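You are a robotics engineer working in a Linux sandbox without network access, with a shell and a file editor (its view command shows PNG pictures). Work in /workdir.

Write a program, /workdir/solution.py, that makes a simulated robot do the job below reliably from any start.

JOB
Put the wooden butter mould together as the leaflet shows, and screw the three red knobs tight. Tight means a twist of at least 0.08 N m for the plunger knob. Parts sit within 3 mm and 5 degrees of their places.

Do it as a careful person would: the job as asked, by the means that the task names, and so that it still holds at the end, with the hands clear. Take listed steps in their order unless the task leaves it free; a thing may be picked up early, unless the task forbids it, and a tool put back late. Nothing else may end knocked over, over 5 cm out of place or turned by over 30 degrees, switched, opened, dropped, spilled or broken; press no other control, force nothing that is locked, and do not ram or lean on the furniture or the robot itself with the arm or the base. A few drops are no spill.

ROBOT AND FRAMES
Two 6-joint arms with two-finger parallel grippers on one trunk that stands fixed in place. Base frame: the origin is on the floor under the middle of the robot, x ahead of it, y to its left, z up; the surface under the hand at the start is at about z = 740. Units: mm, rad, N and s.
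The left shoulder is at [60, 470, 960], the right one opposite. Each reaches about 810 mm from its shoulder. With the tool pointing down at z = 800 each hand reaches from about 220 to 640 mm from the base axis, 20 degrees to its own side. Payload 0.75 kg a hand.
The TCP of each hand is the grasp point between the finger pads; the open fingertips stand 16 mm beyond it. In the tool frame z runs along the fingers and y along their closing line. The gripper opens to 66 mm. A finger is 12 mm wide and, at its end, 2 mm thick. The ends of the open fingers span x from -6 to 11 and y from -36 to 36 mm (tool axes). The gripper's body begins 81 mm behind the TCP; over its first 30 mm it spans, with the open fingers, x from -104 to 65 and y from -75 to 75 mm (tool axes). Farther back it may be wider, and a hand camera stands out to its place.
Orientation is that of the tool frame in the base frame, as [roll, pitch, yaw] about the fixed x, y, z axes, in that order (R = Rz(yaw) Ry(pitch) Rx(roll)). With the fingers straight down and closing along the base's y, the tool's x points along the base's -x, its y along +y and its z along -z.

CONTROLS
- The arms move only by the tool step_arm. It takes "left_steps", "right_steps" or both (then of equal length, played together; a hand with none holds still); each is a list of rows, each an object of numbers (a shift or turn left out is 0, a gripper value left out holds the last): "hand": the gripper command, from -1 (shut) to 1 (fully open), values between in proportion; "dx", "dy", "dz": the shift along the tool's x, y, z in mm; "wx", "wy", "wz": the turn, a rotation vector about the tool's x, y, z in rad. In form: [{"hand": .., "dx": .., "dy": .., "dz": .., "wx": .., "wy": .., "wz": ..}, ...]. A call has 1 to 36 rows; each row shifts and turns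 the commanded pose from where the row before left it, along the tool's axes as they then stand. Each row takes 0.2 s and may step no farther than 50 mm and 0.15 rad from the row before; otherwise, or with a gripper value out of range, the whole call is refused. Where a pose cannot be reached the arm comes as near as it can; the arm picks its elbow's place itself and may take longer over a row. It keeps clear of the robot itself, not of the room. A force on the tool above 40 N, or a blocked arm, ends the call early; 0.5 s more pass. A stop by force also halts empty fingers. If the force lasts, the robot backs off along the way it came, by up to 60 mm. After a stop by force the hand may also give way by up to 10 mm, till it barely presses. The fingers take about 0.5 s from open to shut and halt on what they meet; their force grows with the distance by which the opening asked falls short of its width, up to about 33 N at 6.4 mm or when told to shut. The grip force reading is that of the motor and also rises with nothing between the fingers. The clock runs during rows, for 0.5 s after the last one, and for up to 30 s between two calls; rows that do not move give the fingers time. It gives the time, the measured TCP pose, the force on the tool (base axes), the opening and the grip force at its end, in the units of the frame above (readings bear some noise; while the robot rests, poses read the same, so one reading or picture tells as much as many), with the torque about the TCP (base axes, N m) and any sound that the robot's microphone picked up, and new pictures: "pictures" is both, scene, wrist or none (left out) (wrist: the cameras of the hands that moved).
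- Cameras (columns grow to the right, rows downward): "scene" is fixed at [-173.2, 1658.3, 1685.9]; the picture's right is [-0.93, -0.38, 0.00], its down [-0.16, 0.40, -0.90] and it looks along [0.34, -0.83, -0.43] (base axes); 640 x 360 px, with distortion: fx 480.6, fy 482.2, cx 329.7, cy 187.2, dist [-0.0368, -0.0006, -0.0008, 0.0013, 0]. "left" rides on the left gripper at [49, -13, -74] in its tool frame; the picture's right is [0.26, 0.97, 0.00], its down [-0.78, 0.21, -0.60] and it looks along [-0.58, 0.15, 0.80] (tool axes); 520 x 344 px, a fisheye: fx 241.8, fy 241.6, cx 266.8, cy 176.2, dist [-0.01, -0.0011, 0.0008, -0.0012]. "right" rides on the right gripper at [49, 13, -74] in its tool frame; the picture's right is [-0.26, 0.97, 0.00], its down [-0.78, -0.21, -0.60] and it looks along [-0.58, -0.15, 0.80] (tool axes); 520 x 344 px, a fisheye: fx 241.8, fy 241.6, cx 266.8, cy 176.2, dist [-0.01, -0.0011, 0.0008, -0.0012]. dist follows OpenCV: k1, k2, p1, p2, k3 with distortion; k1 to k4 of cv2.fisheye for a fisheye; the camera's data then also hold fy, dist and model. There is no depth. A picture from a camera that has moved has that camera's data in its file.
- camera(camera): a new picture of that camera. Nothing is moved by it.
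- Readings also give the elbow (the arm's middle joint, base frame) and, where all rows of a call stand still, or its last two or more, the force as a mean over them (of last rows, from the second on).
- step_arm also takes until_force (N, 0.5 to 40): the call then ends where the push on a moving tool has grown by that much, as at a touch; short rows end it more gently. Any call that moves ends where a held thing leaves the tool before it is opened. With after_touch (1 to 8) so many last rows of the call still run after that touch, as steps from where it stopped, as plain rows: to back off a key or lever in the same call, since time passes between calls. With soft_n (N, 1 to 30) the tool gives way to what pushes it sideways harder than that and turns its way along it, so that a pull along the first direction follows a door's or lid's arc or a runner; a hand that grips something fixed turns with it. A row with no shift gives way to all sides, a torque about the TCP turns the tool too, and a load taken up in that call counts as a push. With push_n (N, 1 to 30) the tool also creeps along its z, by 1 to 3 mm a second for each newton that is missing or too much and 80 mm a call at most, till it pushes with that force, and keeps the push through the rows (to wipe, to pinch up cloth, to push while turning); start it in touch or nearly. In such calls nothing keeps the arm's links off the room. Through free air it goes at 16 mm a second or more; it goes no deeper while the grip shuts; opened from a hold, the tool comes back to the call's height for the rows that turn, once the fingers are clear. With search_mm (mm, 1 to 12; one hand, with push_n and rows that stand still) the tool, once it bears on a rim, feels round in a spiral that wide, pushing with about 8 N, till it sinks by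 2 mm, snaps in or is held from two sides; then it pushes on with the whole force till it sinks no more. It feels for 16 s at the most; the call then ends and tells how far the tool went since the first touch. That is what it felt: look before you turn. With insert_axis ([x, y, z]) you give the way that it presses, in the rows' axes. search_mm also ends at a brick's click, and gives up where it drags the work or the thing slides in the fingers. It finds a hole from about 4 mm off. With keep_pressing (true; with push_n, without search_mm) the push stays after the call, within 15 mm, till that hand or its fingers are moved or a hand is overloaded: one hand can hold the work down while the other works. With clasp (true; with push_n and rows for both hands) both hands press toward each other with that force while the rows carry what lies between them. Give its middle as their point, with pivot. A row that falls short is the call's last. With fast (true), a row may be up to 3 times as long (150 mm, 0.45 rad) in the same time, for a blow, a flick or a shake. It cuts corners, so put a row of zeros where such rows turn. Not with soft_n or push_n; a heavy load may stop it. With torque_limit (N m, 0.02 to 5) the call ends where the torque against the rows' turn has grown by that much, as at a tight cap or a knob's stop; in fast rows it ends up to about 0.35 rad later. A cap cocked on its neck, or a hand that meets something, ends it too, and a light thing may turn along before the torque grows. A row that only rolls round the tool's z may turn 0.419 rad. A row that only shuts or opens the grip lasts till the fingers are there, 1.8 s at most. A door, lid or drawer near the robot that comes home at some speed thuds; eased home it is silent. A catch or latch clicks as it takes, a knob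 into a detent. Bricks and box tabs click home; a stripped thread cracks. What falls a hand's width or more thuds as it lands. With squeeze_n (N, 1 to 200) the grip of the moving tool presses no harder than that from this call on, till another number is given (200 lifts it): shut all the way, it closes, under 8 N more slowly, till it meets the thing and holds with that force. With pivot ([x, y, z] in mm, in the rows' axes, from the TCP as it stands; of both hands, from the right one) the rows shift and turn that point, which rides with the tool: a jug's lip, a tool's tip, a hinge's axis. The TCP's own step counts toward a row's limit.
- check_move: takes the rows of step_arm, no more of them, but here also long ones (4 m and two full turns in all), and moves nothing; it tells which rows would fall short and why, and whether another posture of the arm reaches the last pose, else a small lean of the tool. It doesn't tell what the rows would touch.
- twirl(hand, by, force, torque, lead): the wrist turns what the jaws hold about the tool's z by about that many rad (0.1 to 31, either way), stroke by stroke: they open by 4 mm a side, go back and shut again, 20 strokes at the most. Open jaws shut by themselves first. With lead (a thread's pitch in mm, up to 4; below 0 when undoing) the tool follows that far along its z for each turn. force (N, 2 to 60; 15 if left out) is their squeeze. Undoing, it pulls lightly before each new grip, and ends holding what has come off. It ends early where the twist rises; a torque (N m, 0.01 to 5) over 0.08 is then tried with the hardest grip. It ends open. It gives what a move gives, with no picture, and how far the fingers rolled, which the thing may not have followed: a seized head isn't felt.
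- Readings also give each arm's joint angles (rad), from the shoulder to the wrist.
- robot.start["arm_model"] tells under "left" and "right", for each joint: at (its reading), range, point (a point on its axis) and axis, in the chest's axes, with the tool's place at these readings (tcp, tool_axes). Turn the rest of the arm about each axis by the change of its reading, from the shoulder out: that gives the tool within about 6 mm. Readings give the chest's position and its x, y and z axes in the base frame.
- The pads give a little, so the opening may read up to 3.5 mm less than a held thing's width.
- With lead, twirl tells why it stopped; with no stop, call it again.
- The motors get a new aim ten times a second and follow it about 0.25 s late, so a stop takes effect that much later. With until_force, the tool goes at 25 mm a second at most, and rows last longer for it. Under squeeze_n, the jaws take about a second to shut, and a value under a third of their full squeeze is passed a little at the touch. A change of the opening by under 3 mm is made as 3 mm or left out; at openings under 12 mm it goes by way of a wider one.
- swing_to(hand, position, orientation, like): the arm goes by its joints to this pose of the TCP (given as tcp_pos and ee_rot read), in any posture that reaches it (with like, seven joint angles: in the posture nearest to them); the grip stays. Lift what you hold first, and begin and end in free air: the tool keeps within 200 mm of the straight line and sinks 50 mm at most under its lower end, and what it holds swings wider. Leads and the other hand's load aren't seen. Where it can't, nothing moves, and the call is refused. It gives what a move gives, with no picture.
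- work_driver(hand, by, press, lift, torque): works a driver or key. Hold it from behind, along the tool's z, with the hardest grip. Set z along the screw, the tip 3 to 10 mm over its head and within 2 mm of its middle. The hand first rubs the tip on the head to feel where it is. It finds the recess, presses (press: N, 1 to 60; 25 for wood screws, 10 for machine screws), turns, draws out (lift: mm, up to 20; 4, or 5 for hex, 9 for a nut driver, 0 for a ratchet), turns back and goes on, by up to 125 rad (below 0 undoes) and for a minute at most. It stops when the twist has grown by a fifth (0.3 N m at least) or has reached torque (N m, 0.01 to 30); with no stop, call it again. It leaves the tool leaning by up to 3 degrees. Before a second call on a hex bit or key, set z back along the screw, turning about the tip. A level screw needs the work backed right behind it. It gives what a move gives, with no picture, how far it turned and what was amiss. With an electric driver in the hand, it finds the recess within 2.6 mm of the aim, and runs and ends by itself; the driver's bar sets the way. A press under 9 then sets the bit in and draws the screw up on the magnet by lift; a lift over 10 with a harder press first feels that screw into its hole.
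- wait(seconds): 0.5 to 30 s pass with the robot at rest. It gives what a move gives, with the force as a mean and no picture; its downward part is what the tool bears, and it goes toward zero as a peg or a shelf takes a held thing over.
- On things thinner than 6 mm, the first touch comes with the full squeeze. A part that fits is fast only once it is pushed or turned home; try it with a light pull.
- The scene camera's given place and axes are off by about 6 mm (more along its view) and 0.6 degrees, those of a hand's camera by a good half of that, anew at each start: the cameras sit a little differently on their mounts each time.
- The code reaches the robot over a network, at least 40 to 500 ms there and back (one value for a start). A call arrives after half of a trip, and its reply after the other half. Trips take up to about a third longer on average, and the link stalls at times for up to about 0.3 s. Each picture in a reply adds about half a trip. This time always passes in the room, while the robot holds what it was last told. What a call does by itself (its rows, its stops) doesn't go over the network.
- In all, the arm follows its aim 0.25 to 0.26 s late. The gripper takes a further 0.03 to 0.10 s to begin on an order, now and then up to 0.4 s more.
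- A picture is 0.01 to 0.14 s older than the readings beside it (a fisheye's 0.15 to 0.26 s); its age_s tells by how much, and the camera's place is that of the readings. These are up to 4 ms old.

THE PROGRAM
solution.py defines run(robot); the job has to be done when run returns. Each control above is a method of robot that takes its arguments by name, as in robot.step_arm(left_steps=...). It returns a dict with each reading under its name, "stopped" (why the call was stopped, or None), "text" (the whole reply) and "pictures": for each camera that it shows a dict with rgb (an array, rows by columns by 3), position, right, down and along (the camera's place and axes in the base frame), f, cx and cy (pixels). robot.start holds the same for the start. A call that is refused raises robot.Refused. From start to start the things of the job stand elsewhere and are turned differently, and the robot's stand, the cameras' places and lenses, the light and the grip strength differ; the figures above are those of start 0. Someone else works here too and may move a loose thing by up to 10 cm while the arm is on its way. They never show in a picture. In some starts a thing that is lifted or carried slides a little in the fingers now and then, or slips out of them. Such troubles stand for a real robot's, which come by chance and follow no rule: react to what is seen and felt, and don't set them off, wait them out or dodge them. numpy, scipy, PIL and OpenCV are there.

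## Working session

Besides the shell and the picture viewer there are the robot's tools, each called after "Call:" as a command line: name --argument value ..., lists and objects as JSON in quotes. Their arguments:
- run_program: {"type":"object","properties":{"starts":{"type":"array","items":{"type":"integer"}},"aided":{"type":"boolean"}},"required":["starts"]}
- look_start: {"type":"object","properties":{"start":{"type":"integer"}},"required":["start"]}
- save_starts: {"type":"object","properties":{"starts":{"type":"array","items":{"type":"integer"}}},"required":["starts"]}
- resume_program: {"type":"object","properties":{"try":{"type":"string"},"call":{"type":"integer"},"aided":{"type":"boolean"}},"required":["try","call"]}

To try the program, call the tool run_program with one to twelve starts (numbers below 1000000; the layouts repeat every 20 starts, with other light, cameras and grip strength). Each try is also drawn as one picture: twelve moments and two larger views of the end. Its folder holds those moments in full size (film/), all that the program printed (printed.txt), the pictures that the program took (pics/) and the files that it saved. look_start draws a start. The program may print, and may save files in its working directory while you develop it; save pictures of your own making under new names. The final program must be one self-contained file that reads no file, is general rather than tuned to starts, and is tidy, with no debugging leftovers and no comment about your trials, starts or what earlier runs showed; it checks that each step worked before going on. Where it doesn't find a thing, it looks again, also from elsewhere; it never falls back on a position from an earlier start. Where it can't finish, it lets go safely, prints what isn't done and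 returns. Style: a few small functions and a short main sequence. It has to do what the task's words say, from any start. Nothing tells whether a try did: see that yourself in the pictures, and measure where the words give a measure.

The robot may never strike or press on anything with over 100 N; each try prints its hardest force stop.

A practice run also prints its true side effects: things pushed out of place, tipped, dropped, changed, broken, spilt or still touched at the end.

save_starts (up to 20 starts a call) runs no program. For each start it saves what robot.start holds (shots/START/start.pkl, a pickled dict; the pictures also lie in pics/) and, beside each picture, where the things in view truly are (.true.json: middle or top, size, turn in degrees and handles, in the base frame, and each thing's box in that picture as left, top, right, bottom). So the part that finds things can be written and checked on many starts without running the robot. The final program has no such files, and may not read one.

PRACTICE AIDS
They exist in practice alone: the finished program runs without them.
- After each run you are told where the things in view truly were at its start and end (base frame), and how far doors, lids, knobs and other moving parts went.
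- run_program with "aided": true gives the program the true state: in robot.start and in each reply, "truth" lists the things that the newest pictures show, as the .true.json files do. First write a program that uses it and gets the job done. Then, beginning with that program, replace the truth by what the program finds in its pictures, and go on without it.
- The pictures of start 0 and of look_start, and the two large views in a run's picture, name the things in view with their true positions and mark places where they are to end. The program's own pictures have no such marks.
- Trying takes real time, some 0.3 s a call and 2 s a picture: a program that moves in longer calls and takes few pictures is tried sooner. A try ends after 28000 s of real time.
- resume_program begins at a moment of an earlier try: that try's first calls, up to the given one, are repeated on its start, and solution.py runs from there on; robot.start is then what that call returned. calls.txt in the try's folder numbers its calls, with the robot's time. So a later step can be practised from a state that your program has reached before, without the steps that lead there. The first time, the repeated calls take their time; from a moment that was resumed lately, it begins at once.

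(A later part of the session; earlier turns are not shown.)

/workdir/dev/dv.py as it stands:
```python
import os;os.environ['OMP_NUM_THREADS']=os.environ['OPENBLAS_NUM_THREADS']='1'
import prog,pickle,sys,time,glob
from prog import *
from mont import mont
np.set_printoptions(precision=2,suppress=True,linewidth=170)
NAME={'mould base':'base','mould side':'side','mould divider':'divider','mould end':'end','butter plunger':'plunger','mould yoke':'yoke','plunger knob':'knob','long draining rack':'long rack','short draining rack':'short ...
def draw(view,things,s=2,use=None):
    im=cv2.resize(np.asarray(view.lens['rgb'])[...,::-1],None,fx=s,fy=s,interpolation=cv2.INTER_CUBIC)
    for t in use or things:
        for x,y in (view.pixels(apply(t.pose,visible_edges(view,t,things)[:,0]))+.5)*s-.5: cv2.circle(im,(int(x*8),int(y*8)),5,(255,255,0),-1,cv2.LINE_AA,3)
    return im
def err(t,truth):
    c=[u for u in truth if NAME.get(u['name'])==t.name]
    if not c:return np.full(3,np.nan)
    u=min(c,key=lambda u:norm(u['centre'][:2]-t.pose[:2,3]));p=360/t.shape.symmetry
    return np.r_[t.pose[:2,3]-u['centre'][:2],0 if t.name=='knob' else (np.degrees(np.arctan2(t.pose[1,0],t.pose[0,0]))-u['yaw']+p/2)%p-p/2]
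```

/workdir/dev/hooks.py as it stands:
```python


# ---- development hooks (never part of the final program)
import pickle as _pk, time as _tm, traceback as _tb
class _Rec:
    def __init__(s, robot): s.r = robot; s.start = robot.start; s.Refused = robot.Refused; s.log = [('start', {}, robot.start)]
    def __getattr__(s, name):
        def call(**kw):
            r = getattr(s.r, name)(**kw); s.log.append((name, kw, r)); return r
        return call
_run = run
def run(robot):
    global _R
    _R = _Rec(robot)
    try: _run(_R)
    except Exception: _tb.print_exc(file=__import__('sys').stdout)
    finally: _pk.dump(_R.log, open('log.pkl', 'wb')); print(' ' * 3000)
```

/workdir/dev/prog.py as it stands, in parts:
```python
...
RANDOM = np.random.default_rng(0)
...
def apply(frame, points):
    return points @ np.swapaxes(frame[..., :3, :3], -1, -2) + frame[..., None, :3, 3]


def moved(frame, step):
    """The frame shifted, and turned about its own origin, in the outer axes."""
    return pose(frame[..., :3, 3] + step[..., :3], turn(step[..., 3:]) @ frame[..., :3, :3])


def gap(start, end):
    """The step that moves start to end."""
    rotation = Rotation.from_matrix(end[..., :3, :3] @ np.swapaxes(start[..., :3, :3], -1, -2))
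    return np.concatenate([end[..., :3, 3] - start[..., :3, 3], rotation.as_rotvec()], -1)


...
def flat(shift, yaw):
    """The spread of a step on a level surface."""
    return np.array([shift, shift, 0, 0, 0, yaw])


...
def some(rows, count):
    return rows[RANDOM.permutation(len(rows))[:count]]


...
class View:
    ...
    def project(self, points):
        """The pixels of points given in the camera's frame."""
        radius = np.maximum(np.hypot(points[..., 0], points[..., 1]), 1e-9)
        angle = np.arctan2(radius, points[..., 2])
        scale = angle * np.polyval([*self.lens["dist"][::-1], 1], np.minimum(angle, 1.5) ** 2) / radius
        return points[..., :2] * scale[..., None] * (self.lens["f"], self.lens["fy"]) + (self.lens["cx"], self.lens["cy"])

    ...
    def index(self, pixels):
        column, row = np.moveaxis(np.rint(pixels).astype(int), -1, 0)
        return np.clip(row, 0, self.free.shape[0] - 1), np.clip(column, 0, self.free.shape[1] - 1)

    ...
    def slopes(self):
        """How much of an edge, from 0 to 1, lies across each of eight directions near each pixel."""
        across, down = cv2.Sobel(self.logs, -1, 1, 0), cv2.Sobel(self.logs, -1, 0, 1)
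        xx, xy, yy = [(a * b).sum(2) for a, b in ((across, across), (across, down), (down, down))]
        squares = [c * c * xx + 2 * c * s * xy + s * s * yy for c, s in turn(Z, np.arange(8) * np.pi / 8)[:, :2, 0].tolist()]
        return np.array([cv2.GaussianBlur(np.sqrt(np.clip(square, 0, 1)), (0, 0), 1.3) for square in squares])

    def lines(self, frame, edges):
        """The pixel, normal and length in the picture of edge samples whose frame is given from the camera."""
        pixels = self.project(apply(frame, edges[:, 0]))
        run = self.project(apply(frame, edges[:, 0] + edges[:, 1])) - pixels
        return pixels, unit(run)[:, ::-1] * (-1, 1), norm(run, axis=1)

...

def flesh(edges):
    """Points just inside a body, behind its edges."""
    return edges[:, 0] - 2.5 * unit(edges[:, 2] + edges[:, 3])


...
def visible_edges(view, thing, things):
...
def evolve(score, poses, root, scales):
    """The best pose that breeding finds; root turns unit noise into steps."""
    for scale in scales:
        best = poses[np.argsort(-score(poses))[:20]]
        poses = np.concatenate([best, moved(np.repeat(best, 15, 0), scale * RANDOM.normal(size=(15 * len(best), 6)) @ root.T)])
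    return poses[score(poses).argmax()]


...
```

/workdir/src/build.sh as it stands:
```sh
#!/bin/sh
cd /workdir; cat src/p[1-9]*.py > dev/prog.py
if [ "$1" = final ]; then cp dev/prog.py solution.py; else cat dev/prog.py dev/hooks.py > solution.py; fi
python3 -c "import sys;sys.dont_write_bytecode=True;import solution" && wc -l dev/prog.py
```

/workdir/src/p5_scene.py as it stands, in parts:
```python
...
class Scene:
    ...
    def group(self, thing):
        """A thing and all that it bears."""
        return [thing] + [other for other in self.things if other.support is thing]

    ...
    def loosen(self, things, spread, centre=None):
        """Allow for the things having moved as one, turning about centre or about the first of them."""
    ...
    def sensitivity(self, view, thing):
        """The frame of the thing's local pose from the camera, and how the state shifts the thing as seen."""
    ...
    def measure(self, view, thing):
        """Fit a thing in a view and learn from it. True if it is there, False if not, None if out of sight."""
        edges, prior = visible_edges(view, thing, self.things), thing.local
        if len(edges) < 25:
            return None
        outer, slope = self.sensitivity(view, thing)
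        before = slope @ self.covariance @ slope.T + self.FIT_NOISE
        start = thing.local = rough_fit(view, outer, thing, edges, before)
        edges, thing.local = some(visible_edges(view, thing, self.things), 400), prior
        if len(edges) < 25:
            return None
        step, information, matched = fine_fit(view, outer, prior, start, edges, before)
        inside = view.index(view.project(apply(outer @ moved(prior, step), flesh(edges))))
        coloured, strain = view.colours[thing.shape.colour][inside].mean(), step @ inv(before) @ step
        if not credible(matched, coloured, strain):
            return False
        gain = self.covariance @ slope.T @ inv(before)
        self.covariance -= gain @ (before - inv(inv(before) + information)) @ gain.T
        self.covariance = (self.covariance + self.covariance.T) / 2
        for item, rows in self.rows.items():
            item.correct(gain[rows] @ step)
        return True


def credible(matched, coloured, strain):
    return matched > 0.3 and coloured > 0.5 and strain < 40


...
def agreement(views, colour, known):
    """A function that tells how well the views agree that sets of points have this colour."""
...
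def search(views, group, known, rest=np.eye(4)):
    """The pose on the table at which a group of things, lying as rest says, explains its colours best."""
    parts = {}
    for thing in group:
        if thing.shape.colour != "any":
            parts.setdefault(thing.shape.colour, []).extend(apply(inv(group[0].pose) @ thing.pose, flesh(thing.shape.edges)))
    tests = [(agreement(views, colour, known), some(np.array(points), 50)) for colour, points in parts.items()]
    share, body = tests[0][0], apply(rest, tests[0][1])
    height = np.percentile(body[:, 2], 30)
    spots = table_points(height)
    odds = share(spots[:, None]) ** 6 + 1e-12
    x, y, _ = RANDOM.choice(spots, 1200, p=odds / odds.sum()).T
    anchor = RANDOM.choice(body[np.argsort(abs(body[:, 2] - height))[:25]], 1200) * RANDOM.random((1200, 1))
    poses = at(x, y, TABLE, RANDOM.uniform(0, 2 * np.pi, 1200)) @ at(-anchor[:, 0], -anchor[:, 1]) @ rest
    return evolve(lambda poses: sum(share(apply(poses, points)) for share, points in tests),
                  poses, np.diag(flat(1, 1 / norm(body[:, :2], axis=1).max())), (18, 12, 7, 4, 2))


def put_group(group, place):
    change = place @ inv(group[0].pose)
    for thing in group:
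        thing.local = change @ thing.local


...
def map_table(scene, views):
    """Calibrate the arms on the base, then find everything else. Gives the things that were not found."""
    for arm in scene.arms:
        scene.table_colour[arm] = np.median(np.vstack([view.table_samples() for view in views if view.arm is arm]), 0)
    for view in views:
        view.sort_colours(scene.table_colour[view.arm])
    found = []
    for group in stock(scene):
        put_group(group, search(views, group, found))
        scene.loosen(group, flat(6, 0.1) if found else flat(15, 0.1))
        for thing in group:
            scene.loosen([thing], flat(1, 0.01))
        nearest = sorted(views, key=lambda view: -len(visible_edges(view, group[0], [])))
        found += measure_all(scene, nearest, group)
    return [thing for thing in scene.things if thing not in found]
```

View /workdir/dev/m.png

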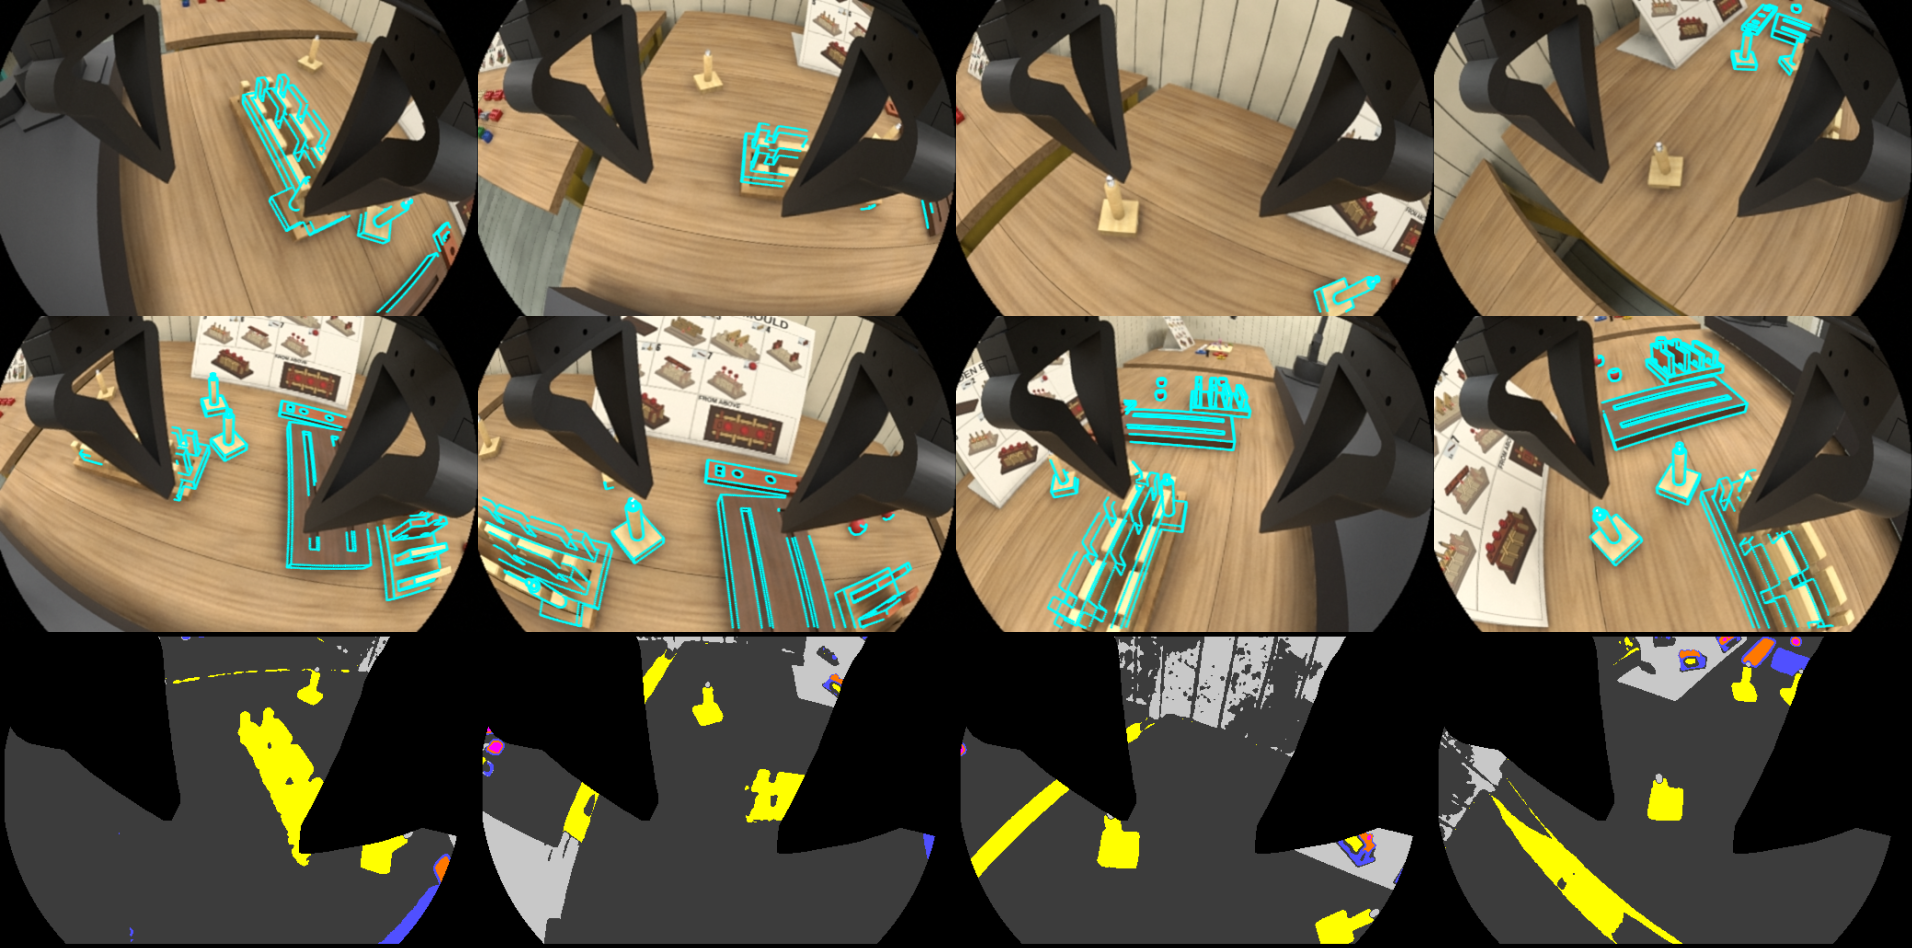

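```bash
cd /workdir/src; cat > ../dev/ed.py <<'E'
import re,glob
def rep(a,b):
    hits=[f for f in glob.glob('/workdir/src/p*.py') if a in open(f).read()]
    assert len(hits)==1 and open(hits[0]).read().count(a)==1,(a[:70],hits)
    s=open(hits[0]).read();open(hits[0],'w').write(s.replace(a,b))
def fn(name,text):
    "replace def `name` (function or method) by text"
    hits=[(f,m) for f in glob.glob('/workdir/src/p*.py') for m in re.finditer(r'^( *)def '+name+r'\(.*\n(?:\n*\1 .*\n)*',open(f).read(),re.M)]
    assert len(hits)==1,(name,len(hits));f,m=hits[0];s=open(f).read()
    if text.strip(): open(f,'w').write(s[:m.start()]+text.strip('\n')+'\n'+s[m.end():])
    else: open(f,'w').write(s[:m.start()]+s[m.end():].lstrip('\n'))
E
PYTHONPATH=../dev python3 - <<'E'
from ed import *
fn('some','')
rep('''def flesh(edges):''','''def some(edges, count):
    """So many samples, spread evenly along the edges."""
    return edges[np.argsort(RANDOM.random(len(edges)) / norm(edges[:, 1], axis=1))[:count]]


def flesh(edges):''')
fn('rough_fit','''
def likeness(view, thing, edges):
    """A function that scores poses of a thing, given from the camera, by its edges and colour."""
    normals = view.lines(inv(view.camera) @ thing.pose, edges)[1]
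    direction = np.rint(np.arctan2(normals[:, 1], normals[:, 0]) * 8 / np.pi).astype(int) % 8
    colour = np.where(view.free, view.colours[thing.shape.colour], 0.7)

    def score(poses):
        on, inside = [view.index(view.project(apply(poses, points))) for points in (edges[:, 0], flesh(edges))]
        return (np.where(view.free[on], view.slopes[(direction, *on)], 0.25) + 0.5 * colour[inside]).sum(1)

    return score


def rough_fit(view, outer, edges, covariance):
    """Where, within the covariance, the first of the things in edges stands if all move as one."""
    first, total, root = next(iter(edges)), sum(map(len, edges.values())), np.linalg.cholesky(covariance)
    count = min(total, 100 + 30 * len(edges))
    parts = [(likeness(view, thing, some(seen, count * len(seen) // total)), inv(first.pose) @ thing.pose)
             for thing, seen in edges.items()]

    def score(poses):
        strain = ((gap(first.local, poses) @ inv(root).T) ** 2).sum(1)
        return sum(part(outer @ poses @ offset) for part, offset in parts) / count - 0.002 * strain

    return evolve(score, moved(first.local, 1.2 * RANDOM.normal(size=(800, 6)) @ root.T), root, (0.5, 0.3, 0.15, 0.08))
''')
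rep('''        start = thing.local = rough_fit(view, outer, thing, edges, before)
        edges, thing.local = some(visible_edges(view, thing, self.things), 400), prior
''','''        group = self.group(thing)
        start = rough_fit(view, outer, {part: visible_edges(view, part, self.things) for part in group}, before)
        put_group(group, start)
        edges = some(visible_edges(view, thing, self.things), 400)
        put_group(group, prior)
''')
rep('''        edges, prior = visible_edges(view, thing, self.things), thing.local
        if len(edges) < 25:
            return None
        outer, slope = self.sensitivity(view, thing)
''','''        if len(visible_edges(view, thing, self.things)) < 25:
            return None
        prior, (outer, slope) = thing.local, self.sensitivity(view, thing)
''')
rep("view.colours[thing.shape.colour][inside].mean(), step","np.average(view.colours[thing.shape.colour][inside], weights=norm(edges[:, 1], axis=1)), step")
rep("change = place @ inv(group[0].pose)","change = place @ inv(group[0].local)")
rep('''            parts.setdefault(thing.shape.colour, []).extend(apply(inv(group[0].pose) @ thing.pose, flesh(thing.shape.edges)))
    tests = [(agreement(views, colour, known), some(np.array(points), 50)) for colour, points in parts.items()]
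''','''            points = flesh(some(thing.shape.edges, 20 + 40 // len(group)))
            parts.setdefault(thing.shape.colour, []).extend(apply(inv(group[0].pose) @ thing.pose, points))
    tests = [(agreement(views, colour, known), np.array(points)) for colour, points in parts.items()]
''')
rep("scene.loosen(group, flat(6, 0.1) if found else flat(15, 0.1))","scene.loosen(group, flat(12, 12 / group[0].boxes[..., :2].max()))")
rep("matched > 0.3 and","matched > 0.5 and")
E
./build.sh; cd ../dev;python3 s1.py ../runs/010_start{0,2,3,4,5} 2>&1 | head -5 & python3 s1.py ../runs/010_start{6,8,10,11,12} 2>&1 | tail -15; wait
```

```text
798 dev/prog.py
../runs/010_start0 14 missing ['plunger', 'plunger'] med [2.72 1.   0.5 ] bad [] fits 82 80
../runs/010_start2 12 missing [] med [-1.96 -4.46 -0.7 ] bad [('long rack', array([ 1.65, -3.85, -0.05])), ('side', array([ 2.89, -3.57, -0.07])), ('side', array([ 2.13, -3.89, -0.18])), ('plunger', array([ 3.63, -5.75, -0.77]))] fits 98 98
../runs/010_start3 13 missing [] med [-2.38  4.46  0.36] bad [('knob', array([1.19, 4.54, 0.  ]))] fits 82 82
../runs/010_start4 15 missing [] med [-3.83 -4.44 -0.55] bad [('long rack', array([ 0.44, -4.54, -0.87])), ('side', array([ 0.55, -4.08, -0.92])), ('side', array([ 0.49, -4.89, -0.9 ])), ('plunger', array([ 1.96, -6.81, -1.15])), ('plunger', array([ 3.04, -4.87, -0.43]))] fits 98 98
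../runs/010_start5 14 missing [] med [ 0.19 -2.51 -0.22] bad [('plunger', array([ 3.72, -2.86,  0.04]))] fits 92 92
../runs/010_start6 15 missing [] med [ 3.76 -2.06 -0.42] bad [('plunger', array([ 7.67, -1.4 , -0.53]))] fits 91 91
../runs/010_start8 12 missing [] med [ 4.84 -0.06  0.  ] bad [] fits 91 91
../runs/010_start10 14 missing [] med [-3.89 -3.96 -0.39] bad [] fits 93 93
../runs/010_start11 15 missing [] med [-4.24  3.38  0.44] bad [('long rack', array([-8.42,  3.75,  0.48])), ('side', array([-8.02,  4.02,  0.47])), ('side', array([-8.08,  3.76,  0.44]))] fits 93 92
../runs/010_start12 14 missing [] med [1.42 4.81 0.76] bad [('long rack', array([-2.9 ,  3.52,  1.19])), ('side', array([-2.58,  4.14,  1.08])), ('side', array([-2.69,  4.09,  1.11])), ('plunger', array([-2.58,  7.09,  0.81])), ('plunger', array([-3.54,  8.57,  0.51]))] fits 89 87
base 43 1.0 [0.68 0.71 0.72 0.75] [0.96 0.97 0.99 1.  ] [0.62 1.46 2.44 6.79]
side 69 0.97 [0.62 0.67 0.69 0.73] [0.97 1.   1.   1.  ] [0.04 0.13 0.27 2.24]
divider 60 0.98 [0.66 0.71 0.73 0.75] [0.82 0.98 1.   1.  ] [0.01 0.04 0.16 0.87]
end 53 1.0 [0.62 0.69 0.7  0.72] [0.75 0.85 0.92 1.  ] [0.02 0.07 0.16 1.07]
plunger 61 1.0 [0.6  0.64 0.67 0.71] [0.82 0.85 0.87 0.97] [0.03 0.14 0.34 1.99]
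yoke 30 1.0 [0.7  0.71 0.72 0.75] [0.85 0.89 0.95 0.99] [0.07 0.17 0.42 1.02]
knob 66 1.0 [0.7  0.73 0.74 0.75] [0.78 0.89 0.98 1.  ] [0.   0.02 0.09 0.39]
long rack 38 1.0 [0.53 0.61 0.64 0.72] [0.93 0.98 0.99 1.  ] [0.12 0.32 0.89 3.63]
short rack 37 1.0 [0.6  0.62 0.66 0.72] [0.96 1.   1.   1.  ] [0.08 0.33 0.66 2.28]
```

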